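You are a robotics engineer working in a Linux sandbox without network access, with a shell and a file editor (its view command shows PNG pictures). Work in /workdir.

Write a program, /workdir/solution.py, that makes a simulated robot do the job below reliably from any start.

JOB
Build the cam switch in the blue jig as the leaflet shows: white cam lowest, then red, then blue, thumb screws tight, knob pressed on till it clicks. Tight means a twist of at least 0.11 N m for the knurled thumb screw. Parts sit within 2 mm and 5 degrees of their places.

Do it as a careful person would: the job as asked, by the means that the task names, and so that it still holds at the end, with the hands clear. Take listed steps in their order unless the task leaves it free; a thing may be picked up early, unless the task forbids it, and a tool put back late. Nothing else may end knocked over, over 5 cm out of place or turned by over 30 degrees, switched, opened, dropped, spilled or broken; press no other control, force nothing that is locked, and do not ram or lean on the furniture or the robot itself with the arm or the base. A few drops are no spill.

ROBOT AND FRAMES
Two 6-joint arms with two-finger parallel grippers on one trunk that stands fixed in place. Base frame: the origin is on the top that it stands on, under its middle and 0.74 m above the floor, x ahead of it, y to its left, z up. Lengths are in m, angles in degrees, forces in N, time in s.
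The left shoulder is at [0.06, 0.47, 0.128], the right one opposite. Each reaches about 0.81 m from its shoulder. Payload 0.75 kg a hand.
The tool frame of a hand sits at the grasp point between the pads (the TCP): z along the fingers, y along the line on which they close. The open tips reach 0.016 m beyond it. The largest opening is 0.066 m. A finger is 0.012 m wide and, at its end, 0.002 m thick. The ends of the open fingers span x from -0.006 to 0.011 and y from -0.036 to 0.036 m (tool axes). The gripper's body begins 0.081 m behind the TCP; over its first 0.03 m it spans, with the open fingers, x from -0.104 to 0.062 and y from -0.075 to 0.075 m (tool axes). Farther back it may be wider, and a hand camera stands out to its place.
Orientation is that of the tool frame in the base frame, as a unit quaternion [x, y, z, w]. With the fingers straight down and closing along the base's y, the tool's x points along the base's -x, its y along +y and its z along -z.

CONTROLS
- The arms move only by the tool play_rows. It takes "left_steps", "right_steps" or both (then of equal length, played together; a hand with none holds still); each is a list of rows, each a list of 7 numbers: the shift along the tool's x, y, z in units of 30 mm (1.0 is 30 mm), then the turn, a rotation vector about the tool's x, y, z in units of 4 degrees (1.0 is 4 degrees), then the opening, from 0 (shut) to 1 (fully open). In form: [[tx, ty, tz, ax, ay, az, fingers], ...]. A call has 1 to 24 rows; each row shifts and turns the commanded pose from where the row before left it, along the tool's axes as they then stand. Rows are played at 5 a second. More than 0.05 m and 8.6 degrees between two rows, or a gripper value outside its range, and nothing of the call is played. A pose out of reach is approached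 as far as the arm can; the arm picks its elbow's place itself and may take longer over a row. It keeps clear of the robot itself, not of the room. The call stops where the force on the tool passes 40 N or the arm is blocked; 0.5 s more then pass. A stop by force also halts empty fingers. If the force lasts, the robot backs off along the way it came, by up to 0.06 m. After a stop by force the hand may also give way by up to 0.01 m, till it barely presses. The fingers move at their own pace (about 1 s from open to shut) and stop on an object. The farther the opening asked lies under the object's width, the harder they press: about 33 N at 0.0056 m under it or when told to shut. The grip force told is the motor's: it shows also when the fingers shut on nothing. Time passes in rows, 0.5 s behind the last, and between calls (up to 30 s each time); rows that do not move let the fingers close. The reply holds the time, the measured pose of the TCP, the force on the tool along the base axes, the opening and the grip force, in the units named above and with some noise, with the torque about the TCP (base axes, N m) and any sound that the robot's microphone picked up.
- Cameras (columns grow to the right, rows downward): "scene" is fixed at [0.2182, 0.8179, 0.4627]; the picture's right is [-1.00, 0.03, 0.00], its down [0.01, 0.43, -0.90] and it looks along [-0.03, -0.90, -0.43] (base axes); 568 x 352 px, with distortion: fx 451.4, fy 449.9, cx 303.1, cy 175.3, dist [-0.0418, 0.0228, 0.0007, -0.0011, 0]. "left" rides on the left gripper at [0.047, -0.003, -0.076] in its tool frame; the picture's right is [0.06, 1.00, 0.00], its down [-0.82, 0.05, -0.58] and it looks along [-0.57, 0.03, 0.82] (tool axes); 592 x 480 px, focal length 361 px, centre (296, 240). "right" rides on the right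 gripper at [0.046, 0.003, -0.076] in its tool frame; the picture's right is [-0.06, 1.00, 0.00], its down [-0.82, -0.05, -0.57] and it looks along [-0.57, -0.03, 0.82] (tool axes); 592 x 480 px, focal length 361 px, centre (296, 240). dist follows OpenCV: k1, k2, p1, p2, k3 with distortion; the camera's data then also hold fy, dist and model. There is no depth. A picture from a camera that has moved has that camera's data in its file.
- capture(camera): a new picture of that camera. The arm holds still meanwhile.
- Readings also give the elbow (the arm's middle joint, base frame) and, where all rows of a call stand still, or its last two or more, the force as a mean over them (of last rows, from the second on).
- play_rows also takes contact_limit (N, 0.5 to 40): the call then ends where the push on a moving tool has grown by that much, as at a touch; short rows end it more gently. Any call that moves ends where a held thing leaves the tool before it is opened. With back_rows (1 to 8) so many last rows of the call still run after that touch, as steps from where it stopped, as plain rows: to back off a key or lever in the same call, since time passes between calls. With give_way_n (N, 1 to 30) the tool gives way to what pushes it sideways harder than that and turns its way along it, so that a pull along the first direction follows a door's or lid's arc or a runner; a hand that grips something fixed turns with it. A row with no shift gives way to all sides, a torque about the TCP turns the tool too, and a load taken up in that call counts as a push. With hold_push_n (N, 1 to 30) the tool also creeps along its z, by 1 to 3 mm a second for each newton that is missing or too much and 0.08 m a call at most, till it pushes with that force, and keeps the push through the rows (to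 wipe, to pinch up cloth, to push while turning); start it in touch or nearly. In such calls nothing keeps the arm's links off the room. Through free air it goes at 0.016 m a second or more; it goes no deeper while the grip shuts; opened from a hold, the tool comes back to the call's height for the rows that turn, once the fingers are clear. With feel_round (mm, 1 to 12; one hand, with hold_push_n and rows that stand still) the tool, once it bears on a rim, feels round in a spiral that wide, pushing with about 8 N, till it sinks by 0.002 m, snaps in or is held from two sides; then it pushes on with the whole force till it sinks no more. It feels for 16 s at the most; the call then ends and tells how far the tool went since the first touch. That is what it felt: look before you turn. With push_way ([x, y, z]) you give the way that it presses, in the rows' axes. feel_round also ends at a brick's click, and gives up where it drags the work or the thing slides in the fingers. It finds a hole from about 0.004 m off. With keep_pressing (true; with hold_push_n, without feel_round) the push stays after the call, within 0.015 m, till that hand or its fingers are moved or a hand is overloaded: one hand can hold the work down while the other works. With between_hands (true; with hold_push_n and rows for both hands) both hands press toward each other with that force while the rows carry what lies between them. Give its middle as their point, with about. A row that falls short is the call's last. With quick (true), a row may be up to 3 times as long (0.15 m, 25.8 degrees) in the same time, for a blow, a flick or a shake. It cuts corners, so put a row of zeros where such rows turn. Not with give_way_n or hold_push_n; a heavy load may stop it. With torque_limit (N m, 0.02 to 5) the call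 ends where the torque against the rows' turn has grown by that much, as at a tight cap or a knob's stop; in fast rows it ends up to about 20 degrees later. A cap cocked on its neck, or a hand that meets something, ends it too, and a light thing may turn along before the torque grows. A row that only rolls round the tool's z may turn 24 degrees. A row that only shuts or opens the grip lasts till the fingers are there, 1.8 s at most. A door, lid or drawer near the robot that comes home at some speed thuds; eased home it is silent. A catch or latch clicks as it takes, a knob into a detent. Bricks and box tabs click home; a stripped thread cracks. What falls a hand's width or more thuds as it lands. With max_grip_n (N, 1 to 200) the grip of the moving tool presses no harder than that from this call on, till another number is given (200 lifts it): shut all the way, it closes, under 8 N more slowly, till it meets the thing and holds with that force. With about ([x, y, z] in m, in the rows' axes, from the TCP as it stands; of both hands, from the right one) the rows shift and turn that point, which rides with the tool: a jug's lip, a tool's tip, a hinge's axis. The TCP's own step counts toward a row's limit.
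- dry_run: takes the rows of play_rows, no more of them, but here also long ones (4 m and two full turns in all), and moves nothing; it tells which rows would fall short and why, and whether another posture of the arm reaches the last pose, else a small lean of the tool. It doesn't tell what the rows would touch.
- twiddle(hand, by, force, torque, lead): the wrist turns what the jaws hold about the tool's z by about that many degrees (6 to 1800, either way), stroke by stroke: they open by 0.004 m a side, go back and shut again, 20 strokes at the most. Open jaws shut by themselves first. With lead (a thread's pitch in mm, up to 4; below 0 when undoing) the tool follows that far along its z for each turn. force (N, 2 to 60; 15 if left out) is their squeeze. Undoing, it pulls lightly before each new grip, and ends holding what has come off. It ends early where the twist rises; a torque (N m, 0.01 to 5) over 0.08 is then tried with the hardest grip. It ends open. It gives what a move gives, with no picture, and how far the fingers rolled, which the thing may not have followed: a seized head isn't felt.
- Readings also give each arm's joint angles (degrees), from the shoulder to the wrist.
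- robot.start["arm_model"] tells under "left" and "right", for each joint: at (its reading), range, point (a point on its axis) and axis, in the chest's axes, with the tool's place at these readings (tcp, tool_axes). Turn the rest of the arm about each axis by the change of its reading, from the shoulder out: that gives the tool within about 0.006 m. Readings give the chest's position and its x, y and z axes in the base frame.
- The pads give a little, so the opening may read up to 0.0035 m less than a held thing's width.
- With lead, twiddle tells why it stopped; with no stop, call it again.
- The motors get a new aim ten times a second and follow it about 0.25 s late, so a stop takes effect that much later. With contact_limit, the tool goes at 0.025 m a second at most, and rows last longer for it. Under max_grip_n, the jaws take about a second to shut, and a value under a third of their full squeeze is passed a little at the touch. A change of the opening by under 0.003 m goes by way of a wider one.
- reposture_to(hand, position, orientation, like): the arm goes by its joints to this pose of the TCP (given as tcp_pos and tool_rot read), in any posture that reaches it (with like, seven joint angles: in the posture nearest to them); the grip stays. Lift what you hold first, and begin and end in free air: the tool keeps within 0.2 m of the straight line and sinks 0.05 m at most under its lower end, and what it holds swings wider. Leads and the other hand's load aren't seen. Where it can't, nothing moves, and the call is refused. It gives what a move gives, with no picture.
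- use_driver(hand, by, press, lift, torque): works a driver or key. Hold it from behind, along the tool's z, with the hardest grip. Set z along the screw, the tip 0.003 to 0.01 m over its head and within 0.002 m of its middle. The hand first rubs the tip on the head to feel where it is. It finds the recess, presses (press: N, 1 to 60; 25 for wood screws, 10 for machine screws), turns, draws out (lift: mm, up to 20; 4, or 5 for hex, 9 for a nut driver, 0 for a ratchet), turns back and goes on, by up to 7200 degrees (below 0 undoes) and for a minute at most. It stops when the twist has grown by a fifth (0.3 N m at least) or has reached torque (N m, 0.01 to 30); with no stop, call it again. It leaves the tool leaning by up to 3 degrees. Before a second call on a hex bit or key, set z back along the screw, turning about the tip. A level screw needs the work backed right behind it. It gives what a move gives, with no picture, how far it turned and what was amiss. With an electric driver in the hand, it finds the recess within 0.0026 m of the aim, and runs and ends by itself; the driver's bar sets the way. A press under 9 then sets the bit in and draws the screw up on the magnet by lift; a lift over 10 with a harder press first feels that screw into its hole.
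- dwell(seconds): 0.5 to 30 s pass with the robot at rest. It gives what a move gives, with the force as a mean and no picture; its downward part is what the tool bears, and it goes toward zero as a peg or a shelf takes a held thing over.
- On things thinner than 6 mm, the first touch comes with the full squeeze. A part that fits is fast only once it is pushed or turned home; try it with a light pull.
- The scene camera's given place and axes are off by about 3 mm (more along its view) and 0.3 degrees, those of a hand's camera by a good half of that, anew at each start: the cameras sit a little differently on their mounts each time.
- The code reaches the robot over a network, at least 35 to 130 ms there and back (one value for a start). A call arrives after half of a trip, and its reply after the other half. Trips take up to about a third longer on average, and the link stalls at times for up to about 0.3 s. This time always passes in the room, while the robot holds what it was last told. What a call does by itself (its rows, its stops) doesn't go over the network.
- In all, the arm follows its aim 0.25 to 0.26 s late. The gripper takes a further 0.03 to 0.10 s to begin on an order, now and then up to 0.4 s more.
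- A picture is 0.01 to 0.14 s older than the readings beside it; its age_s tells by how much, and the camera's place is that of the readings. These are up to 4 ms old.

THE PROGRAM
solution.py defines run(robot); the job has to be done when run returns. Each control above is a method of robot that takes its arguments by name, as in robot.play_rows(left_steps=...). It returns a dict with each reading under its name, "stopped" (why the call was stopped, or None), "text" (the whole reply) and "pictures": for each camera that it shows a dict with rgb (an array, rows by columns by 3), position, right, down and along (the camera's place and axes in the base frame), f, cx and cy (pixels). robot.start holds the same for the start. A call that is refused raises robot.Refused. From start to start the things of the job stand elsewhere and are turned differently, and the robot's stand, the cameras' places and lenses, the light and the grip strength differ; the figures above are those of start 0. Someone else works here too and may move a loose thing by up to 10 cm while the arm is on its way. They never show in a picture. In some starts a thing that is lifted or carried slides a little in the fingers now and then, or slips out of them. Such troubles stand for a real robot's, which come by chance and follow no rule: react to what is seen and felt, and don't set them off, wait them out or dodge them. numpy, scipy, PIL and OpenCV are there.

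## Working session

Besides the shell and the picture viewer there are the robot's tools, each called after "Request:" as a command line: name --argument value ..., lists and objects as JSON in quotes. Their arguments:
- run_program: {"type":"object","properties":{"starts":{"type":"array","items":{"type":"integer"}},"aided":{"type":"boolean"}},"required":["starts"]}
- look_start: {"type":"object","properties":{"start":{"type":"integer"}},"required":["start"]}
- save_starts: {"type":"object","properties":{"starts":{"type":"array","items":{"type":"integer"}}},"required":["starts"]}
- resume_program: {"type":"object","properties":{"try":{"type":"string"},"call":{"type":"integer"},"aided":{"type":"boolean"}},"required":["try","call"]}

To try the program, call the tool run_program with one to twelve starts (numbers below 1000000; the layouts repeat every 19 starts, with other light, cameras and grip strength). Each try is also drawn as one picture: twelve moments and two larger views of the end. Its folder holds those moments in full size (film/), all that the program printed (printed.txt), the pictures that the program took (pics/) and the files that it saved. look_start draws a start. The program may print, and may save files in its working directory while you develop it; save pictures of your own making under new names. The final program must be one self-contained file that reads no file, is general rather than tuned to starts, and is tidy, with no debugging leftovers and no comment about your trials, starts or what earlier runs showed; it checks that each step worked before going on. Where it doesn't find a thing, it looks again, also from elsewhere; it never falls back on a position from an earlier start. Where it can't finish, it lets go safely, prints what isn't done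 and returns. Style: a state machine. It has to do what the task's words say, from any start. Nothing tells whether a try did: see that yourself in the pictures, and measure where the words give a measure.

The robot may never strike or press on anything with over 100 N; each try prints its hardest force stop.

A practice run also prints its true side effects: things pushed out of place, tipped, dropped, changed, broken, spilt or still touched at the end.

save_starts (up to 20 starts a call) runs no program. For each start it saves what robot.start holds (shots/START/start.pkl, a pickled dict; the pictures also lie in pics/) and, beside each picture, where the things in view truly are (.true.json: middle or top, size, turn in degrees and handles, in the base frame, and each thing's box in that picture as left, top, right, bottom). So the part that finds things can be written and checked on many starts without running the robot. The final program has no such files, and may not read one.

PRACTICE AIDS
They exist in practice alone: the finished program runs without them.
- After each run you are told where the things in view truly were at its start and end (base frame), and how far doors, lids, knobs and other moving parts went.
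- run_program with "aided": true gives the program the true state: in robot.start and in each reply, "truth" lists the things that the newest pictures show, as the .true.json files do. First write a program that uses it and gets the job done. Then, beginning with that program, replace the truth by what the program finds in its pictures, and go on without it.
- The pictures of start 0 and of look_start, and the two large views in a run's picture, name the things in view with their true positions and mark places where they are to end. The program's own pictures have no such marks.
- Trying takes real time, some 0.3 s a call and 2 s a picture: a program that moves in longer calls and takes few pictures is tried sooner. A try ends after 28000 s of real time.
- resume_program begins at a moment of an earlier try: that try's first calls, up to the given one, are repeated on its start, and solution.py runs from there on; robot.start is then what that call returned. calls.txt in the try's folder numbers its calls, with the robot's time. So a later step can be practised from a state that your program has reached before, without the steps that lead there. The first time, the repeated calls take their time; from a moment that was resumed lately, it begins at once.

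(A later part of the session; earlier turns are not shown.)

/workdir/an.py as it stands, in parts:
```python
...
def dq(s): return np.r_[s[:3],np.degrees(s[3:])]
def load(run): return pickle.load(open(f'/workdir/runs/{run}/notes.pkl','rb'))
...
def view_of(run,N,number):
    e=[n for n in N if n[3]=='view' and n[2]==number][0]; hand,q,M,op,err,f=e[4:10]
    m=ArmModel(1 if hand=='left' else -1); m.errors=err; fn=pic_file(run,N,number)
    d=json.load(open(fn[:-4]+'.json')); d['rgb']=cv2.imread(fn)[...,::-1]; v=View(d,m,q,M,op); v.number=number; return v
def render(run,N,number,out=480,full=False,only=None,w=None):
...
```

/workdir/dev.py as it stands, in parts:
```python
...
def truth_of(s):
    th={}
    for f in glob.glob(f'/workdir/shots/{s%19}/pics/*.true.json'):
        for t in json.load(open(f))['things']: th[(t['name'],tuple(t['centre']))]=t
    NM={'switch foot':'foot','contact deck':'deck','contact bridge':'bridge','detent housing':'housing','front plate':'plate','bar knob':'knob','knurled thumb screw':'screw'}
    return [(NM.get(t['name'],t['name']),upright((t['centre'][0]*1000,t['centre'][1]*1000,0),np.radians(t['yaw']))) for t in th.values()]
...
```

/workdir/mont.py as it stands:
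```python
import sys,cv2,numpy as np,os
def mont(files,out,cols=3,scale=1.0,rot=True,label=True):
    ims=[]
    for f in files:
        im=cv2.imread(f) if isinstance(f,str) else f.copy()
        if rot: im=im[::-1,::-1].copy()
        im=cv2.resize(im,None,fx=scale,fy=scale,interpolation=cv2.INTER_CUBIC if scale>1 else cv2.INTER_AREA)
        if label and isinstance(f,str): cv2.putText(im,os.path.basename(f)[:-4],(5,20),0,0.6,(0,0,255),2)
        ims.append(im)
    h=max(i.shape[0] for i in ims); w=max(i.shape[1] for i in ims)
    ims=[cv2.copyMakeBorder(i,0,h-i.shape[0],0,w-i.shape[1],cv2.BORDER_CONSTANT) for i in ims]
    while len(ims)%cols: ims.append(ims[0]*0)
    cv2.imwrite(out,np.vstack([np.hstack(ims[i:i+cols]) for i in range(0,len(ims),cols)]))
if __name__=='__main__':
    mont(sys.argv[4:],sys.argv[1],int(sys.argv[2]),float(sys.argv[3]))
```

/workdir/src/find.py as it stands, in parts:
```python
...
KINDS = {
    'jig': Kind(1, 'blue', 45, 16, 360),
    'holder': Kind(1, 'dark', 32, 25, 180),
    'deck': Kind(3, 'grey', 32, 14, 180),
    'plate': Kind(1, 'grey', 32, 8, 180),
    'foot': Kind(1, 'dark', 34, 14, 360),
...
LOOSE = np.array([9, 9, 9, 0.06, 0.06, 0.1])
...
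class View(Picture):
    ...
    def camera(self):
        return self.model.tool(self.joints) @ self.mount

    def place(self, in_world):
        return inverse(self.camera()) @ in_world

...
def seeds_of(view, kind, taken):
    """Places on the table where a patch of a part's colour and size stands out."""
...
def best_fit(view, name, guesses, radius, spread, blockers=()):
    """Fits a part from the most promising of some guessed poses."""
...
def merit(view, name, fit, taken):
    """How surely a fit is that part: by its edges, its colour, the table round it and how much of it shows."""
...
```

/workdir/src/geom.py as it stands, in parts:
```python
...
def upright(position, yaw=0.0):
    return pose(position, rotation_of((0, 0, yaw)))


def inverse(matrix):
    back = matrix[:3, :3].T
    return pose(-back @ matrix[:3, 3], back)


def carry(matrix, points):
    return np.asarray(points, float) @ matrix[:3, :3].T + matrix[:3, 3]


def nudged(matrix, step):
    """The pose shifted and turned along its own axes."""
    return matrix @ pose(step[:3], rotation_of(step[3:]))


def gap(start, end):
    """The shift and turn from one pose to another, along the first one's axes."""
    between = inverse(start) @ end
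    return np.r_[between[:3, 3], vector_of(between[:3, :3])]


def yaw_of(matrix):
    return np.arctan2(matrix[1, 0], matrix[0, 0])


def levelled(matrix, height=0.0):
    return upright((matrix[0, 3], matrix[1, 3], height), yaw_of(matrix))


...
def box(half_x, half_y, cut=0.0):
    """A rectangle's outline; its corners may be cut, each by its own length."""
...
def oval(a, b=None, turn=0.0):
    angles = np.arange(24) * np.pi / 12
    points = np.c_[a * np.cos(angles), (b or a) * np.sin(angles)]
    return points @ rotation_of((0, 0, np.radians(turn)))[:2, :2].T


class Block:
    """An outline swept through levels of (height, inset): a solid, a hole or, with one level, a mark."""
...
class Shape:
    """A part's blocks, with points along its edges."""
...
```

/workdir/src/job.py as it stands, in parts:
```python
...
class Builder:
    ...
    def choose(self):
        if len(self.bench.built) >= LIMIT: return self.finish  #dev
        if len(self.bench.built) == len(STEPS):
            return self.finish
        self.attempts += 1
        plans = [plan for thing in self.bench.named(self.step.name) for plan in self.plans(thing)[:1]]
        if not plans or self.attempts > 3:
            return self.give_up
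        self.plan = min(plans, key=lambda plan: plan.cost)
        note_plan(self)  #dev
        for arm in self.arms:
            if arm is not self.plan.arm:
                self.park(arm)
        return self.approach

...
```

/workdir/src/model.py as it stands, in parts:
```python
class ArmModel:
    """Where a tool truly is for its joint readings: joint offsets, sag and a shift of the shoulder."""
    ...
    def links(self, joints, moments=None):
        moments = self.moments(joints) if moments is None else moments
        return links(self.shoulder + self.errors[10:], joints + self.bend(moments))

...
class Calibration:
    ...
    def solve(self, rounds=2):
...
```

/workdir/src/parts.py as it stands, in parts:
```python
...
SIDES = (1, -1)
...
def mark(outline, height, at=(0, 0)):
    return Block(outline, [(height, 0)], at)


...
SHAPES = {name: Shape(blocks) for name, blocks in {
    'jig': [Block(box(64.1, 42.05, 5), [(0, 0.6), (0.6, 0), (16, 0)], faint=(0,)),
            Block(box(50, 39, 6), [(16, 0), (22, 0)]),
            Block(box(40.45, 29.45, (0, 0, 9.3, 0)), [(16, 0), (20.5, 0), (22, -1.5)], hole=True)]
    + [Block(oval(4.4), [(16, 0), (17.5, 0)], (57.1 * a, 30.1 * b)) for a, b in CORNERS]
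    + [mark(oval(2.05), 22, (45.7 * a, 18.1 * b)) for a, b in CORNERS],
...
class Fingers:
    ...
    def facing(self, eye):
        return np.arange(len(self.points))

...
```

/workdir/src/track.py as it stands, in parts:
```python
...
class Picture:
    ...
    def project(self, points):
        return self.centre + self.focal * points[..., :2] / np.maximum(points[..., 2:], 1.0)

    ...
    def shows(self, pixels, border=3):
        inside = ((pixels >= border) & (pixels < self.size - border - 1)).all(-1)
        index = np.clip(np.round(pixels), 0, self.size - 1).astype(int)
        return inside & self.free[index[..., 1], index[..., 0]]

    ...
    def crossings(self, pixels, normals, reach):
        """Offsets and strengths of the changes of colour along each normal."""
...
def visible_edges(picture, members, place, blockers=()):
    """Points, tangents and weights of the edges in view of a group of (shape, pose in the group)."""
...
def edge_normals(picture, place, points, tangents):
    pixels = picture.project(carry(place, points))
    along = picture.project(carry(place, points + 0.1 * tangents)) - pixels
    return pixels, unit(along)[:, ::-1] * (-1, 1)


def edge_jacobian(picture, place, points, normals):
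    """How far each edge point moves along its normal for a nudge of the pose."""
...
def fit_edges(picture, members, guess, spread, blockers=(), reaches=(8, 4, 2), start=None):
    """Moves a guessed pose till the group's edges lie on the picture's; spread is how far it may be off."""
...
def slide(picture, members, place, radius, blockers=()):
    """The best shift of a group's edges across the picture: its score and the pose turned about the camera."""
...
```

View /workdir/v/a.png

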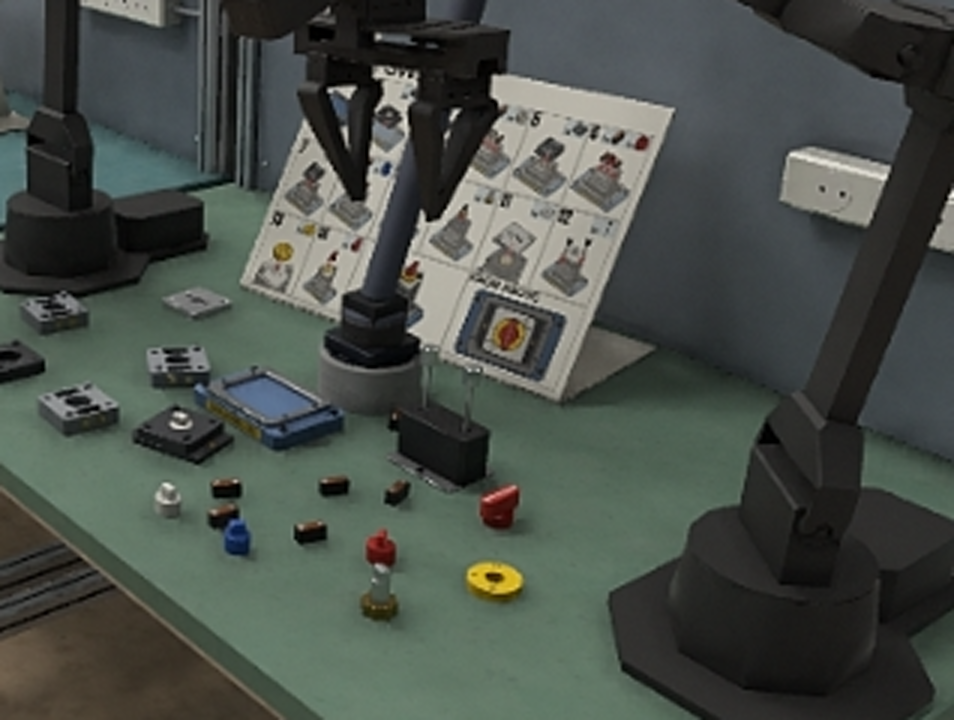

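```bash
cd /workdir && export OMP_NUM_THREADS=1; cat dev.py | head -40; cat > _b.py <<'E'
import json,glob,numpy as np
for s in range(19):
    th={}
    for f in glob.glob(f'shots/{s}/pics/*.true.json'):
        d=json.load(open(f)); d=d if isinstance(d,list) else d.get('things',d)
        for t in d:
            p=t.get('middle',t.get('top')); th[(t['name'],round(p[0],3),round(p[1],3))]=t
    print(s,len(th),[(k[0][-6:],int(k[1]*1000),int(k[2]*1000),int(np.hypot(k[1],k[2])*1000),round(t.get('turn',t.get('turn_deg',0)))) for k,t in th.items() if np.hypot(k[1],k[2])<0.112 and 'jig' not in k[0]])
E
python _b.py || head -c 600 shots/0/pics/000_scene.true.json
```

```text
import json,os,glob,pickle,sys
for _f in ('geom','kin','model','track','parts','find'): exec(open(f'/workdir/src/{_f}.py').read())
exec(open('/workdir/exp/lib1.py').read())
_s=open('/workdir/pmodels.py').read(); exec(_s[_s.index('def loadpic'):])
from mont import mont
np.set_printoptions(linewidth=200,suppress=True,precision=2)
I=np.eye(4)
def fingermask(pic):
    m=np.zeros((480,592),np.uint8)
    for poly in ([(0,195),(180,138),(196,197),(100,480),(0,480)],[(592,165),(416,138),(403,190),(500,480),(592,480)]):
        cv2.fillPoly(m,[np.array(poly)],1)
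    pic.free=m==0
def dq(s): return np.r_[s[:3],np.degrees(s[3:])]
def shots_of(run):
    """(hand, picture, joints, mount, told mount, reading) for each capture of a logged run"""
    L=pickle.load(open(run+'/log.pkl','rb')); st=L[0][2]; out=[]; M={}; MT={}; r=st
    for h in ('left','right'):
        pic=Picture(st['pictures'][h]); MT[h]=inverse(links(SH[h],q_fine(st,h))[0])@pic.told; F=Fingers(st[h+'_gripper_width']*1000)
        _,pl=slide(pic,[(F,I)],inverse(MT[h]),20)
        M[h]=inverse(fit_edges(pic,[(F,I)],inverse(MT[h]),np.array([1.2,1.2,2.2,.002,.002,.002]),start=pl,reaches=(12,8,4,2)).place)
    for name,k,rep,cmd in L[1:]:
        if 'left_tcp_pos' in rep: r=rep
        if name=='capture' and k['camera']!='scene':
            h=k['camera']; pic=Picture(rep['pictures'][h]); Fingers(r[h+'_gripper_width']*1000).mask(pic,inverse(M[h]))
            out.append((h,pic,q_fine(r,h),M[h],MT[h],r,cmd[h]))
    return out
def truth_of(s):
    th={}
    for f in glob.glob(f'/workdir/shots/{s%19}/pics/*.true.json'):
        for t in json.load(open(f))['things']: th[(t['name'],tuple(t['centre']))]=t
    NM={'switch foot':'foot','contact deck':'deck','contact bridge':'bridge','detent housing':'housing','front plate':'plate','bar knob':'knob','knurled thumb screw':'screw'}
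    return [(NM.get(t['name'],t['name']),upright((t['centre'][0]*1000,t['centre'][1]*1000,0),np.radians(t['yaw']))) for t in th.values()]
class VV:
    def __init__(s,model,q,M): s.model,s.joints,s.mount=model,q,M
    def camera(s): return s.model.tool(s.joints)@s.mount
def views_of(run,ms):
    out=[]; L=pickle.load(open(run+'/log.pkl','rb')); caps=[rep['pictures'][k['camera']] for name,k,rep,cmd in L[1:] if name=='capture']
    for d,(h,pic,q,M,MT,r,cmd) in zip(caps,shots_of(run)): v=View(d,ms[h],q,M,r[h+'_gripper_width']*1000); v.hand=h; out.append(v)
    return out
{"time_s": 0.0, "things": [{"name": "switch foot", "centre": [0.183, -0.086, 0.014], "size": [0.08, 0.058, 0.028], "yaw": 89.0, "tilt": 0, "foot_top_z": [0.0, 0.028], "box": [292, 174, 319, 195]}, {"name": "contact deck", "centre": [0.175, -0.185, 0.012], "size": [0.058, 0.058, 0.023], "yaw": 73.0, "tilt": 0, "foot_top_z": [0.0, 0.023], "box": [292, 156, 320, 174]}, {"name": "white cam", "centre": [0.254, 0.0, 0.013], "size": [0.024, 0.02, 0.025], "yaw": 81.0, "tilt": 0, "foot_top_z": [0.0, 0.025], "box": [267, 195, 277, 209]}, {"name": "contact bridge", "centre": [0.204, -0.018, 0.007], "sizeTraceback (most recent call last):
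  File "/workdir/_b.py", line 7, in <module>
    p=t.get('middle',t.get('top')); th[(t['name'],round(p[0],3),round(p[1],3))]=t
                                                        ~^^^
TypeError: 'NoneType' object is not subscriptable
```

```bash
cd /workdir && export OMP_NUM_THREADS=1; cat > _b.py <<'E'
from dev import *
for s in range(19):
    th=truth_of(s); sc=[p for n,p in th if n=='screw']
    print(s,len(th),[(n,*p[:2,3].round().astype(int).tolist(),int(np.hypot(*p[:2,3])),round(np.degrees(yaw_of(p)))) for n,p in th if np.hypot(*p[:2,3])<108 and 'jig' not in n],
      'nearscrew',[(n,int(min(np.linalg.norm((p-q)[:2,3]) for q in sc))) for n,p in th if sc and n not in('screw','leaflet') and 'hold' not in n and min(np.linalg.norm((p-q)[:2,3]) for q in sc)<72])
E
python _b.py
```

```text
0 16 [] nearscrew []
1 16 [] nearscrew []
2 16 [] nearscrew []
3 16 [('white cam', -8, -83, 83, -102)] nearscrew [('bridge', 50)]
4 16 [('bridge', 44, 63, 76, 82)] nearscrew []
5 16 [('white cam', 61, -71, 93, -82), ('red cam', 10, -101, 101, -125)] nearscrew []
6 16 [] nearscrew []
7 16 [] nearscrew []
8 16 [] nearscrew []
9 16 [] nearscrew []
10 16 [('white cam', 71, -41, 81, -39), ('bridge', 32, -86, 91, -85)] nearscrew []
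11 16 [] nearscrew []
12 16 [('white cam', 12, -105, 105, -63)] nearscrew []
13 16 [('bridge', -15, 84, 85, -90), ('red cam', 37, -95, 101, -103), ('bridge', 95, -22, 97, -76)] nearscrew []
14 16 [('bridge', 72, 70, 100, 110)] nearscrew []
15 16 [] nearscrew []
16 16 [] nearscrew []
17 16 [('bridge', 45, 82, 93, 109)] nearscrew []
18 16 [('foot', 106, 4, 106, -71), ('bridge', 15, -70, 71, -75)] nearscrew []
```

```bash
cd /workdir && export OMP_NUM_THREADS=1; cat > _a.py <<'E'
from an import *
import time
def polish(view, members, guess, spread, fit, blockers=()):
    for _ in range(3):
        starts=[nudged(fit.place,[0,0,0,a,b,0]) for a,b in ((0,0),(.06,0),(-.06,0),(0,.06),(0,-.06))]
        best=max((fit_edges(view,members,guess,spread,blockers,(8,4,2),s) for s in starts),key=lambda f:f.score)
        if best.score<fit.score+0.01: break
        fit=best
    return fit
for s in (12,0,3,9,14,18):
    r=f'014_start{s}';N,C=load(r); out=[]
    for n in [n for n in N if n[3]=='view'][:12]:
        v=view_of(r,N,n[2]); v.model=ArmModel(1 if n[4]=='left' else -1); kind=KINDS['jig']; taken=np.zeros_like(v.free)
        for seed in seeds_of(v,kind,taken)[:2]:
            G=[v.place(upright((*seed,0),t)) for t in np.radians(np.arange(0,360,10))]
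            f=best_fit(v,'jig',G,18,LOOSE); M=[(SHAPES['jig'],I)]; p=polish(v,M,v.place(levelled(v.camera()@f.place)),LOOSE,f)
            if p.score>.55: out.append(f'#{n[2]} {f.score:.2f}>{p.score:.2f}/{p.count:.0f} m{merit(v,"jig",p,taken):.0f}')
    print(s,' '.join(out))
E
time python _a.py
```

```text
12 #7 0.88>0.88/1196 m451 #9 0.56>0.60/626 m0 #11 0.83>0.83/1263 m419 #18 0.66>0.90/1220 m492 #22 0.64>0.84/1213 m415 #26 0.92>0.92/931 m390 #29 0.59>0.86/997 m0
0 #7 0.83>0.83/1257 m411 #11 0.65>0.91/604 m0 #18 0.83>0.83/1308 m428 #20 0.80>0.80/1361 m405 #26 0.92>0.92/954 m396 #29 0.88>0.88/945 m358
3 #7 0.85>0.85/1210 m428 #9 0.51>0.60/621 m0 #11 0.79>0.79/1263 m372 #18 0.82>0.82/1353 m433 #20 0.77>0.77/690 m0 #22 0.74>0.74/1256 m304 #26 0.84>0.84/1019 m348 #29 0.82>0.82/945 m298
9 #7 0.74>0.82/1310 m413 #18 0.85>0.85/1308 m458 #20 0.80>0.80/1361 m411 #22 0.76>0.85/597 m0 #26 0.83>0.91/974 m395 #29 0.81>0.90/956 m383
14 #7 0.79>0.79/1256 m358 #18 0.87>0.87/1308 m484 #20 0.88>0.88/1361 m512 #26 0.82>0.82/901 m284 #29 0.90>0.92/894 m378
18 #7 0.87>0.87/1345 m495 #11 0.82>0.82/1050 m336 #18 0.92>0.92/1215 m508 #22 0.87>0.87/1232 m460 #26 0.92>0.92/993 m413 #29 0.92>0.92/980 m408
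real	0m54.714s
user	0m54.072s
sys	0m1.149s
```

```bash
cd /workdir && export OMP_NUM_THREADS=1; cat > _a.py <<'E'
from an import *
ims=[]
for s,k in ((0,2),(9,2),(9,7),(14,3),(18,2),(18,7)):
    r=f'014_start{s}';N,C=load(r)
    n=[n for n in N if n[3]=='fit' and n[4]=='held' and n[1]==k][0]; v=view_of(r,N,n[5])
    c=v.project(carry(n[7],[(0,0,8)]))[0]; sc=-3.6; A=np.array([[sc,0,220-sc*c[0]],[0,sc,165-sc*c[1]]])
    im=cv2.warpAffine(v.rgb[...,::-1],A,(440,330),flags=cv2.INTER_CUBIC); ims.append((255*(im/255.)**0.6).astype(np.uint8))
cv2.imwrite('v/a.png',np.vstack([np.hstack(ims[:3]),np.hstack(ims[3:])]))
E
python _a.py; sed -n 1,60p shapefit.py
```

```text
import sys,glob,pickle
from pmodels import *
from mont import mont
I=np.eye(4)
FM=np.zeros((480,592),np.uint8)
def fingermask(pic):
    m=np.zeros((480,592),np.uint8)
    for poly in ([(0,205),(180,145),(194,197),(100,480),(0,480)],[(592,170),(416,142),(405,190),(500,480),(592,480)]):
        cv2.fillPoly(m,[np.array(poly)],1)
    pic.free=m==0
A='runs/005_start0/pics/%03d_right.png'; B='runs/005_start10/pics/%03d_right.png'
C=sorted(glob.glob('runs/006_start0/pics/*_right.png'))[1:]
Bs=sorted(glob.glob('runs/005_start10/pics/*_right.png'))[1:]
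def near(files,c,dmax):
    o=[]
    for f in files:
        p=loadpic(f); s=carry(inverse(p.told),np.array([c]))[0]; u=p.project(s)
        if 0<s[2] and np.linalg.norm(s)<dmax and 170<u[0]<420 and 40<u[1]<400: o.append(f)
    return o
def V(files,x,y,yaw,dmax=200): return [(f,upright((x,y,0),np.radians(yaw))) for f in near(files,(x,y,10),dmax)]
VIEWS=dict(
 deck=lambda:V([A%i for i in (4,7,9,11)],87,-296,94),
 housing=lambda:V(C[5:17],296,-182,75),
 foot=lambda:V(C[5:17],183,-86,89),
 plate=lambda:V(C[5:17]+[A%19],-22,-256,86),
 jig=lambda:V([A%i for i in (40,42,47)]+C[-3:-1],114,-14,88,260)+V([B%i for i in (98,101,103)],184,10,-103,280),
 white=lambda:V(Bs,71,-41,-39), red=lambda:V(Bs,160,-162,-143), blue=lambda:V(Bs,22,-187,-53),
 star=lambda:V(Bs,-14,-267,-67), bridge=lambda:V(Bs,78,-236,-81)+V(Bs,119,-47,-56),
 ring=lambda:V(Bs,198,-271,None or 0), knob=lambda:V(Bs,272,-267,0))
def init(name):
    sh=shape(name); out=[]
    for f,T in VIEWS[name]():
        pic=loadpic(f); fingermask(pic); best=[]
        for dy in (range(0,180,10) if name in('ring','knob') else (-12,-8,-4,0,4,8,12)):
          for dz in (-6,0,6):
            g=inverse(pic.told)@T@upright((0,0,dz),np.radians(dy))
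            best.append(slide(pic,[(sh,I)],g,45))
        best.sort(key=lambda b:-b[0])
        fits=[fit_edges(pic,[(sh,I)],g,[5,5,5,.05,.05,.1],reaches=(6,4,2)) for s,g in best[:5]]
        ft=max(fits,key=lambda f:f.score); out.append([pic,ft.place,f,ft.score])
    return out
def bundle(name,views,fixed=(),iters=(3,2,2,2),sig=1.0,rotprior=.03):
    fn,P=MODELS[name]; keys=[k for k in P if k not in fixed]; P0=dict(P); g0=[v[1].copy() for v in views]
    for reach in iters:
      sh=Shape(fn(P)); dP=[]
      for k in keys:
          Q=dict(P); Q[k]+=1e-3
          try: dP.append((Shape(fn(Q),counts=sh.counts).points-sh.points)/1e-3)
          except ValueError:
              Q[k]-=2e-3; dP.append(-(Shape(fn(Q),counts=sh.counts).points-sh.points)/1e-3)
      dP=np.array(dP); n=len(keys); N=n+6*len(views); dat=[]
      for i,(pic,T,f,_) in enumerate(views):
          idx=sh.facing(inverse(T)[:3,3]); idx=idx[pic.shows(pic.project(carry(T,sh.points[idx])))]
          px,nr=edge_normals(pic,T,sh.points[idx],sh.tangents[idx]); off,st=pic.crossings(px,nr,reach)
          J=edge_jacobian(pic,T,sh.points[idx],nr); Jf=np.zeros((len(idx),N)); Jf[:,:n]=np.einsum('nj,knj->nk',J[:,:3],dP[:,idx]); Jf[:,n+6*i:n+6*i+6]=J
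          dat.append((Jf,off,st,sh.weights[idx]))
      J,off,st,w=[np.concatenate(x) for x in zip(*dat)]
      pr=np.r_[[1/(sig*(10 if k=='turn' else 1))**2 for k in keys],np.tile([.01,.01,.01,1/rotprior**2,1/rotprior**2,1],len(views))]
      cur=np.r_[[P[k]-P0[k] for k in keys],np.concatenate([gap(g,v[1]) for g,v in zip(g0,views)])]
      x=np.zeros(N)
```

View /workdir/v/a.png

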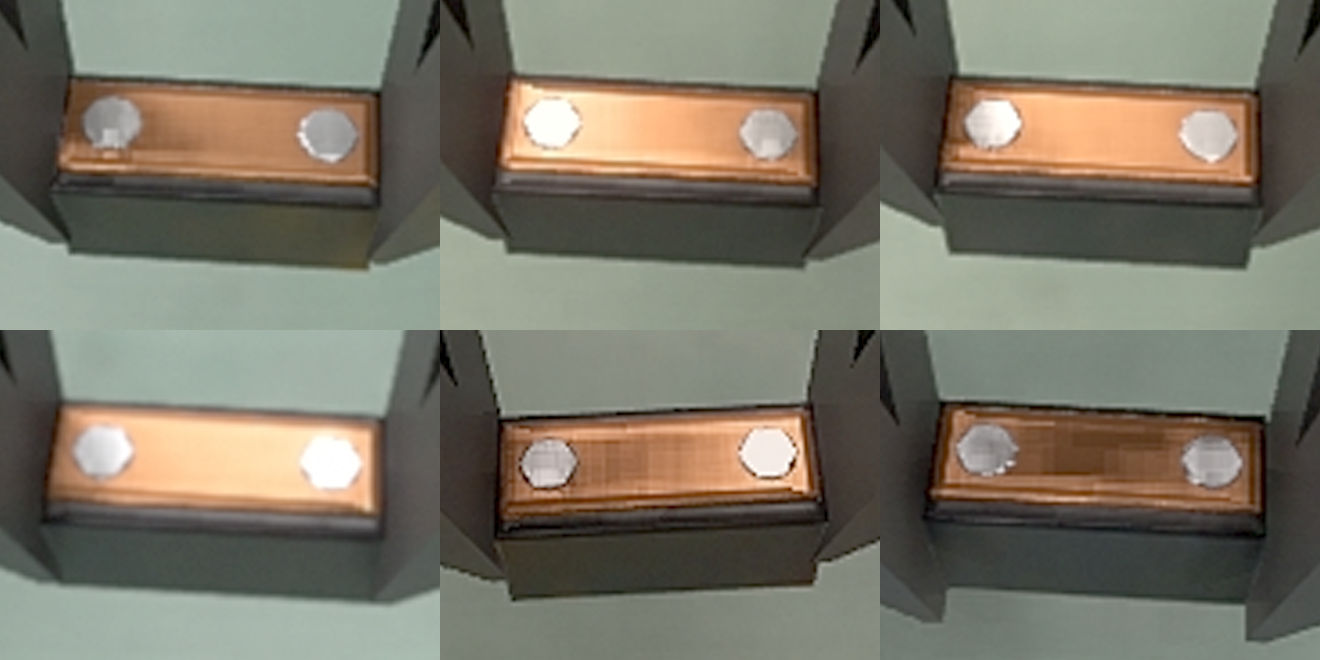

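```bash
cd /workdir && export OMP_NUM_THREADS=1; cat > refit.py <<'E'
from an import *
def hexa(r,turn=0): a=np.radians(np.arange(6)*60+turn); return np.c_[np.cos(a),np.sin(a)]*r
def gather(runs,name,limit=30,hover=True):
    out=[]
    for r in runs:
        N,C=load(r); seen=set()
        for i,n in enumerate(N):
            if n[3]=='fit' and n[4]=='held' and n[0]=='grasp' and n[6][0][0]==name:
                g=n[7]@inverse(nudged(I,n[11])); out.append([view_of(r,N,n[5]),g,g,np.array([1,.4,.7,.008,.01,.01])])
                if hover:
                    F=[m for m in N[:i] if m[3]=='fit' and m[0]=='approach' and m[1]==n[1] and m[4]==name]
                    if F:
                        m=min([m for m in F if m[5]==F[-1][5]],key=lambda m:np.linalg.norm(m[7][:3,3])); v=view_of(r,N,m[5]); g=v.place(levelled(v.camera()@m[7])); out.append([v,g,m[7],np.array([3,3,1,.008,.008,.03])])
    return out[:limit]
def bundle(fn,P,views,fixed=(),iters=(4,3,2,2,2),sig=0.7):
    keys=[k for k in P if k not in fixed]; P0=dict(P); n=len(keys); NN=n+6*len(views)
    for reach in iters:
        sh=Shape(fn(P)); dP=np.array([(Shape(fn({**P,k:P[k]+1e-4}),counts=sh.counts).points-sh.points)/1e-4 for k in keys]); dat=[]
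        for i,(pic,g,T,sp) in enumerate(views):
            idx=sh.facing(inverse(T)[:3,3]); idx=idx[pic.shows(pic.project(carry(T,sh.points[idx])))]
            px,nr=edge_normals(pic,T,sh.points[idx],sh.tangents[idx]); off,st=pic.crossings(px,nr,reach)
            J=edge_jacobian(pic,T,sh.points[idx],nr); Jf=np.zeros((len(idx),NN)); Jf[:,:n]=np.einsum('nj,knj->nk',J[:,:3],dP[:,idx]); Jf[:,n+6*i:n+6*i+6]=J
            dat.append((Jf,off,st,sh.weights[idx]))
        J,off,st,w=[np.concatenate(x) for x in zip(*dat)]
        pr=np.r_[[1/sig**2]*n,np.concatenate([1/v[3]**2 for v in views])]*4
        cur=np.r_[[P[k]-P0[k] for k in keys],np.concatenate([gap(v[1],v[2]) for v in views])]; x=np.zeros(NN)
        for width in np.geomspace(reach/1.5,.6,6):
            ms=off-(J@x)[:,None]; lk=st/(st+6)*np.exp(-.5*(ms/width)**2); tot=lk.sum(1); m=(lk*ms).sum(1)/(tot+1e-9); tr=w*tot/(tot+.15)/max(1,width)**2
            H=J.T@(J*tr[:,None])+np.diag(pr); x+=np.linalg.solve(H,J.T@(tr*m)-pr*(cur+x))
        for j,k in enumerate(keys): P[k]+=x[j]
        for i,v in enumerate(views): v[2]=nudged(v[2],x[n+6*i:n+6*i+6])
    hit=(np.minimum(1,st/5)*np.exp(-.5*(ms/.8)**2)).max(1)
    print('score %.3f'%(hit@w/w.sum()),{k:round(float(v),2) for k,v in P.items()}); return P
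def sheet(fn,P,views,sc=3.6,mid=8,cols=3):
    sh=Shape(fn(P)); ims=[]
    for v,g,T,_ in views:
        c=v.project(carry(T,[(0,0,mid)]))[0]; s=-sc*np.linalg.norm(T[:3,3])/105; A=np.array([[s,0,210-s*c[0]],[0,s,165-s*c[1]]])
        im=cv2.warpAffine(v.rgb[...,::-1],A,(420,330),flags=cv2.INTER_CUBIC); im=(255*(im/255.)**0.6).astype(np.uint8)
        for q in v.project(carry(T,visible_edges(v,[(sh,I)],T)[0]))*s+A[:,2]: cv2.circle(im,(int(q[0]*16),int(q[1]*16)),14,(255,0,255),-1,cv2.LINE_AA,4)
        ims.append(im)
    cv2.imwrite('v/a.png',np.vstack([np.hstack(ims[i:i+cols]) for i in range(0,len(ims),cols)]))
E
cat > _a.py <<'E'
from refit import *
def fn(p): return [Block(box(p['a'],p['b']),[(0,0),(p['h0'],0),(p['h1'],p['c1'])]), mark(box(p['ca'],p['cb']),p['h2'])]+[mark(oval(p['r']),p['h3'],(0,p['y']*s)) for s in SIDES]
P=dict(a=4.9,b=12,h0=12,h1=12.6,c1=.6,ca=3.7,cb=11.3,h2=13.4,r=2.1,h3=14,y=8.1)
V=gather([f'014_start{s}' for s in (0,9,14,18,3)],'bridge',40); print(len(V))
bundle(fn,P,V,fixed=('h3',))
print(np.array([dq(gap(v[1],v[2])) for v in V[::2]]).T)
sheet(fn,P,[V[i] for i in (0,8,18,26,27,9)])
E
time python _a.py
```

```text
38
score 0.797 {'a': 4.65, 'b': 12.13, 'h0': 10.95, 'h1': 12.31, 'c1': 0.69, 'ca': 3.43, 'cb': 11.34, 'h2': 13.41, 'r': 1.97, 'h3': 14.0, 'y': 8.12}
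[[-0.3 -1.3  0.  -1.  -0.8 -1.3 -1.1 -1.2 -0.2 -1.1 -0.9  0.4  0.1  0.6 -0.9  0.4  0.1  0.9  0.5]
 [-0.1 -0.1 -0.1 -0.1 -0.  -0.1  0.  -0.1 -0.5 -0.1 -0.1 -0.  -0.   0.  -0.   0.1 -0.8 -0.   0. ]
 [-0.   0.3  0.3  0.5  0.2  0.1  0.3  0.3 -0.3  0.3  0.5 -0.1 -0.1  0.2  0.4  0.3  0.3  0.2  0.1]
 [ 0.   0.  -0.   0.   0.   0.   0.   0.1  0.1 -0.  -0.   0.  -0.   0.  -0.1  0.   0.2  0.  -0. ]
 [-0.2 -0.2  0.1 -0.3 -0.2 -0.2 -0.1 -0.3  0.1  0.1  0.   0.2  0.4  0.4  0.   0.1 -0.   0.1  0. ]
 [-0.  -0.  -0.1 -0.   0.1  0.   0.1  0.1 -0.2 -0.2 -0.1 -0.1  0.1 -0.1 -0.2 -0.  -0.  -0.   0.1]]
real	0m5.775s
user	0m4.610s
sys	0m1.161s
```

View /workdir/v/a.png

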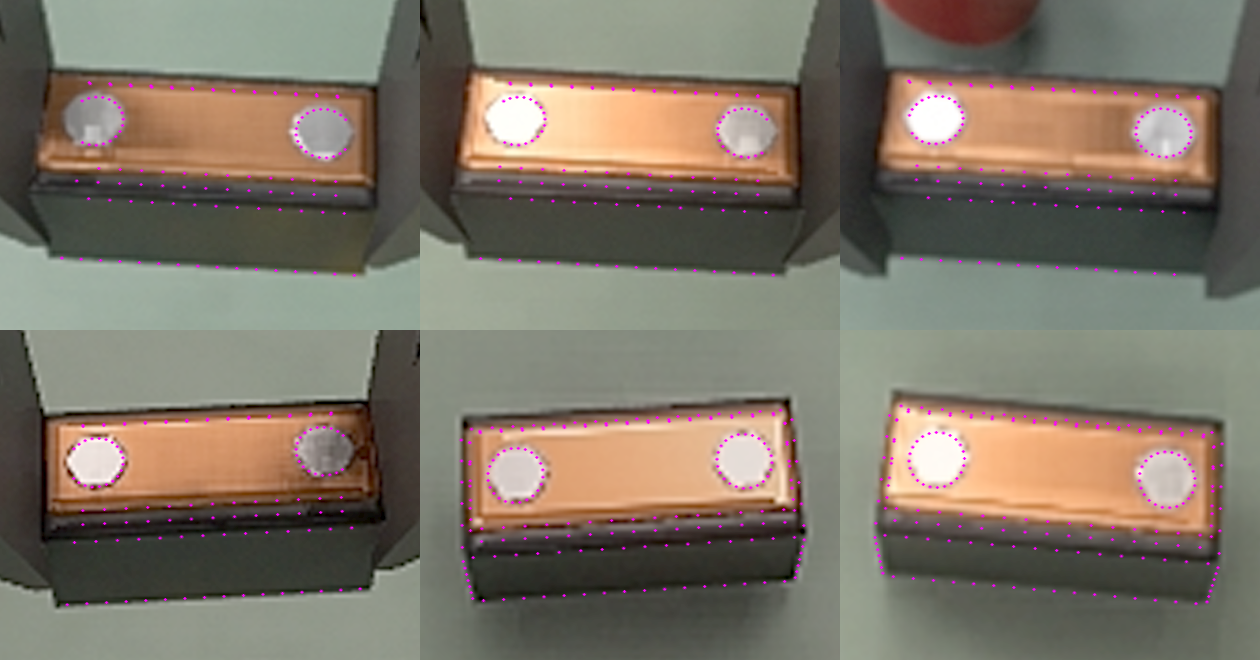

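```bash
cd /workdir && export OMP_NUM_THREADS=1; cat > _a.py <<'E'
from refit import *
def fn(p): return [Block(box(p['a'],p['b']),[(0,0),(p['h1'],0)]), Block(box(p['ca'],p['cb']),[(p['h1'],0),(p['h2'],0)])]+[mark(oval(p['r']),p['h3'],(0,p['y']*s)) for s in SIDES]
for h1,h2 in ((11.5,12.8),(12.2,13.2)):
  P=dict(a=4.95,b=12,h1=h1,ca=3.7,cb=11.4,h2=h2,r=2.05,h3=h2+.5,y=8.1)
  V=gather([f'014_start{s}' for s in (0,9,14,18,3)],'bridge',40)
  for v in V: v[2]=slide(v[0],[(Shape(fn(P)),I)],v[2],6)[1]
  bundle(fn,P,V,iters=(3,2,2,2,2,2))
  print(np.array([dq(gap(v[1],v[2])) for v in V[::2]]).T[[0,2,4]])
sheet(fn,P,[V[i] for i in (0,8,18,26,27,9)])
E
time python _a.py
```

```text
score 0.826 {'a': 5.1, 'b': 12.06, 'h1': 11.96, 'ca': 3.38, 'cb': 11.83, 'h2': 12.59, 'r': 1.97, 'h3': 13.56, 'y': 8.16}
[[-0.7 -1.7 -0.4 -1.4 -1.2 -1.7 -2.2 -1.6 -0.  -1.6 -1.3  0.8  0.3  0.8 -2.1  0.9  0.2  1.2  0.9]
 [ 0.1  0.5 -0.   0.6  0.4  0.3  0.8  0.5 -0.4  0.4  0.6  0.1  0.2  0.5  0.6  1.3 -0.   0.4  0.1]
 [-0.1 -0.1  0.2 -0.  -0.2 -0.1 -0.3 -0.2 -0.   0.1  0.1 -0.   0.   0.1 -0.2  0.   0.  -0.2 -0.1]]
score 0.826 {'a': 5.08, 'b': 12.06, 'h1': 12.06, 'ca': 3.38, 'cb': 11.84, 'h2': 12.66, 'r': 1.97, 'h3': 13.64, 'y': 8.16}
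[[-0.7 -1.7 -0.4 -1.3 -1.2 -1.7 -2.2 -1.5 -0.  -1.5 -1.3  0.7  0.3  0.8 -2.1  1.   0.2  1.2  0.9]
 [ 0.1  0.5 -0.   0.6  0.4  0.3  0.7  0.4 -0.4  0.4  0.6  0.1  0.2  0.4  0.6  1.2 -0.   0.4  0.1]
 [-0.1 -0.1  0.2 -0.1 -0.1 -0.1 -0.3 -0.2 -0.   0.1  0.1 -0.   0.   0.1 -0.2 -0.   0.  -0.2 -0.1]]
real	0m17.228s
user	0m11.125s
sys	0m6.111s
```

View /workdir/v/a.png

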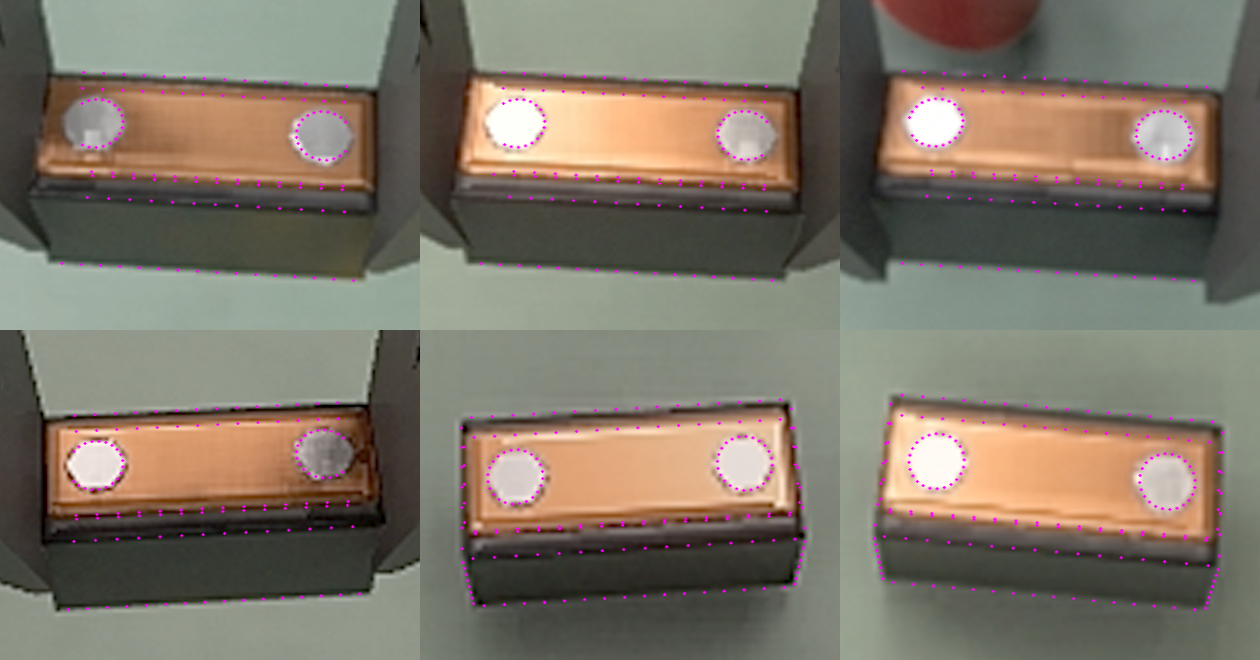

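```bash
cd /workdir && export OMP_NUM_THREADS=1; python an.py 014_start14 2-3 | grep -v -e choose -e approach | cut -c1-330; cat > _a.py <<'E'
from an import *
ims=[]
for r,k in (('014_start14',3),('014_start14',2),('014_start3',3)):
    N,C=load(r)
    for st in ('insert','check'):
        n=[n for n in N if n[3]=='fit' and n[0]==st and n[1]==k and n[4] in('held','placed')][-1]; ims.append(render(r,N,n[5],400,w=200 if st=='insert' else 130,only=('held','placed')))
cv2.imwrite('v/a.png',np.vstack([np.hstack(ims[::2]),np.hstack(ims[1::2])]))
E
python _a.py
```

```text
[2 grasp t165 c79] s1.6 s1.0 sink23.7>22.9F4 grip 22.9 28.0 [-2.7 -0.3  0.8 -0.7  1.  -0.2] #85held 0.74/88[-1.4 -0.2  0.2  0.1  0.8 -0.1]
[2 bring t177 c85] #87held 0.65/90[-0.3  0.  -0.2  0.   0.7  0.3] #87stack 0.62/1256
[2 align t182 c88] #89held 0.67/87[ 1.3  0.   1.2 -0.  -2.7  0.2] #89stack 0.60/1171 AL[-0.5 -2.5 -0.  -3.1 -0.1 -0.1] s2.5 s0.5 #91held 0.72/88[ 0.3 -0.   0.3 -0.  -0.6 -0.4] #91stack 0.63/1084 AL[-0.4 -1.3 -0.  -1.3 -0.3 -0.2] s1.3 s1.1 s0.6 s0.3 #95held 0.71/84[ 1.7  0.1  1.8  0.1 -2.8  0.2] #95stack 0.67/1036 AL[-0.3 -1.9 -0
[2 insert t200 c112] sink50.1>50.1F5 sink47.7>49.8F11 inserted 11.5 11.9 #115held 0.66/83[-0.   0.  -0.1  0.1 -0.4  0.2] #115stack 0.58/1001
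[2 release t202 c115]
[2 check t210 c119] #120stack 0.68/1729 #120placed 0.79/57[-0.3 -0.7 -2.5  0.5 -1.4 -0.6]
[3 grasp t216 c122] s0.2 sink22.7>22.1F5 grip 22.9 27.7 [-1.1  0.   0.6 -0.   1.1  0. ] #127held 0.75/86[-1.4  0.  -0.4  0.   0.1  0.2]
[3 bring t225 c127] #129held 0.67/86[ 0.6 -0.   0.5  0.  -1.2  0.7] #129stack 0.63/800
[3 align t230 c130] #131held 0.66/90[-2.1  0.1 -3.8 -0.2 -1.4 -1.1] #131stack 0.62/691 AL[ 0.   2.1 -0.  -1.   0.3  0.7] s2.1 s0.6 s1.2 s0.6 s0.5 #136held 0.71/92[-0.6  0.1 -1.1 -0.  -0.3  0.4] #136stack 0.59/728 AL[-0.1  0.6 -0.  -0.6 -0.3 -0.3]
[3 insert t234 c136] sink49.0>45.0F-1 sink45.4>44.8F8 sink41.8>44.8F14 sink38.3>44.8F17 inserted 7.6 3.6 #141held 0.70/92[ 0.2 -0.   0.3 -0.1  0.1 -0.2] #141stack 0.57/670
[3 align t240 c142] #143held 0.70/92[ 0.1 -0.   0.1 -0.  -0.   0.2] #143stack 0.59/690 AL[-0.8 -0.2 -0.  -0.   0.1 -0.1] s0.8 s0.9 s0.7 s0.6 s0.6 s0.5 #149held 0.71/92[ 0.  -0.   0.  -0.1 -0.  -0.1] #149stack 0.63/698 AL[-0.3 -0.4 -0.  -0.2 -0.3 -0.1]
[3 insert t244 c149] sink48.8>45.4F-1 sink45.4>45.3F11 sink42.0>45.5F14 sink38.6>45.5F17 inserted 8.5 4.1 #154held 0.71/93[-0.  -0.   0.  -0.1  0.1 -0.1] #154stack 0.55/679
[3 align t250 c155] #156held 0.71/92[-0.1  0.  -0.3 -0.  -0.1  0.1] #156stack 0.63/703 AL[-1.   0.2 -0.  -0.   0.  -0.2] s1.0 s0.4 #158held 0.69/92[-0.   0.  -0.1  0.  -0.2  0.1] #158stack 0.61/707 AL[ 0.3 -0.  -0.  -0.3 -0.3 -0.2]
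[3 insert t252 c158] sink48.8>45.9F1 sink45.3>45.2F10 sink41.8>45.0F14 sink38.3>45.0F16 inserted 8.0 3.8 #163held 0.70/92[ 0.1 -0.   0.3 -0.1  0.2 -0.1] #163stack 0.56/680
[3 release t256 c163]
[3 check t264 c167] #168stack 0.71/1077 #168placed 0.42/57[ 0.2 -0.2 10.8  0.4  0.4  0.5]
```

View /workdir/v/a.png

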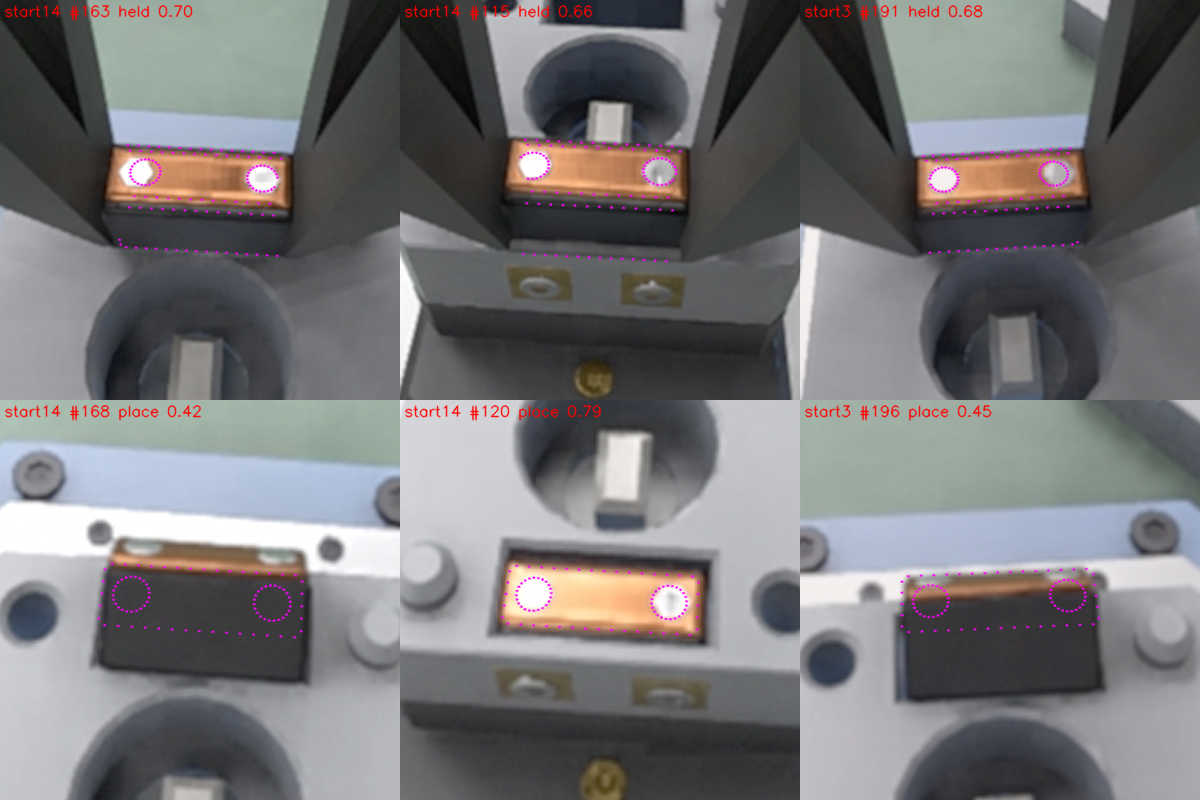

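```bash
cd /workdir && export OMP_NUM_THREADS=1; cat > _a.py <<'E'
from an import *
np.set_printoptions(precision=2)
S=[];L=[]
for s in (0,3,9,12,14,18):
    N,C=load(f'014_start{s}')
    for n in N:
        if n[3]=='step':
            h,q0,t,c,q1,w=n[4:]; sh=ArmModel(1 if h=='left' else -1).shoulder; z=lambda q:links(sh,q)[0][2,3]
            S.append(np.r_[np.degrees(np.r_[t-q0,q1-q0,c-q0]),w,z(t)-z(q0),z(q1)-z(q0)])
        if n[3]=='lag':
            h,q0,t,c,q1,w=n[4:]; sh=ArmModel(1 if h=='left' else -1).shoulder
            if n[0] in('bring',) and np.linalg.norm((links(sh,t)[0]-links(sh,q0)[0])[:3,3])<40: L.append((links(sh,q1)[0]-links(sh,t)[0])[:3,3])
S=np.array(S); print(len(S),'dz',np.percentile(S[:,-1],[1,5,25,50,75,95,99])); L=np.array(L); print('poise dz',np.percentile(L[:,2],[0,5,25,50,75,95,100]))
for k in range(6):
    for w in (-1,0,1):
        m=S[:,18+k]==w
        if m.sum()>3:
            e=(S[m,6+k]-S[m,k]); print(k,w,m.sum(),'want',np.median(abs(S[m,k])).round(2),'err',np.percentile(e,[5,25,50,75,95]),'stuck',(abs(S[m,6+k])<.03).mean().round(2))
print(S[np.argsort(S[:,-1])[:5]][:,[1,2,4,7,8,10,13,14,16,19,20,22,24,25]])
E
python _a.py
```

```text
288 dz [-7.28 -2.5  -0.29 -0.    0.1   0.77  1.21]
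poise dz [-7.43 -5.51 -2.81 -1.96 -0.74  1.77  3.76]
0 -1 31 want 0.23 err [-0.04  0.03  0.11  0.16  0.27] stuck 0.16
0 0 245 want 0.0 err [-0.04 -0.01  0.    0.01  0.1 ] stuck 0.76
0 1 12 want 0.19 err [-0.16 -0.1  -0.01  0.05  0.09] stuck 0.25
1 -1 26 want 1.33 err [-0.04  0.24  0.48  0.65  0.96] stuck 0.12
1 0 246 want 0.0 err [-0.05 -0.01  0.    0.02  0.08] stuck 0.73
1 1 16 want 1.16 err [-0.27 -0.07  0.02  0.15  0.31] stuck 0.0
2 -1 18 want 1.95 err [-0.51 -0.09  0.14  0.37  0.6 ] stuck 0.0
2 0 240 want 0.0 err [-0.15 -0.02  0.    0.02  0.15] stuck 0.55
2 1 30 want 2.1 err [-0.47 -0.34 -0.16 -0.01  0.15] stuck 0.03
3 -1 115 want 0.21 err [-0.23 -0.04  0.07  0.14  0.3 ] stuck 0.31
3 0 73 want 0.0 err [-0.14 -0.05 -0.    0.01  0.08] stuck 0.55
3 1 100 want 0.22 err [-0.34 -0.16 -0.08  0.05  0.21] stuck 0.28
4 -1 138 want 0.25 err [-0.3  -0.08  0.11  0.21  0.42] stuck 0.2
4 0 40 want 0.0 err [-0.15 -0.01  0.    0.05  0.3 ] stuck 0.48
4 1 110 want 0.24 err [-0.51 -0.22 -0.13  0.08  0.44] stuck 0.31
5 -1 34 want 0.61 err [-0.29  0.04  0.17  0.31  0.46] stuck 0.03
5 0 233 want 0.0 err [-0.14 -0.03  0.    0.03  0.2 ] stuck 0.51
5 1 21 want 0.56 err [-0.22 -0.14  0.05  0.2   0.28] stuck 0.05
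[[-1.67  3.09 -4.11 -0.87  3.41 -4.18 -2.77  3.08 -4.41 -1.    1.   -1.   -0.22 -9.2 ]
 [-1.49  2.49 -2.92 -0.51  2.48 -3.01 -2.52  2.54 -3.18 -1.    1.   -1.   -0.24 -8.3 ]
 [-2.35  3.89 -4.31 -1.31  3.77 -4.14 -3.4   3.89 -4.47 -1.    1.   -1.    0.15 -7.81]
 [-1.26  2.23 -2.12 -0.38  2.09 -2.09 -2.42  2.24 -2.28 -1.    1.   -1.    0.04 -7.2 ]
 [ 0.    0.   -0.51  0.18  0.79 -1.08 -0.47 -0.91 -0.48  0.    0.   -1.   -0.03 -6.01]]
```

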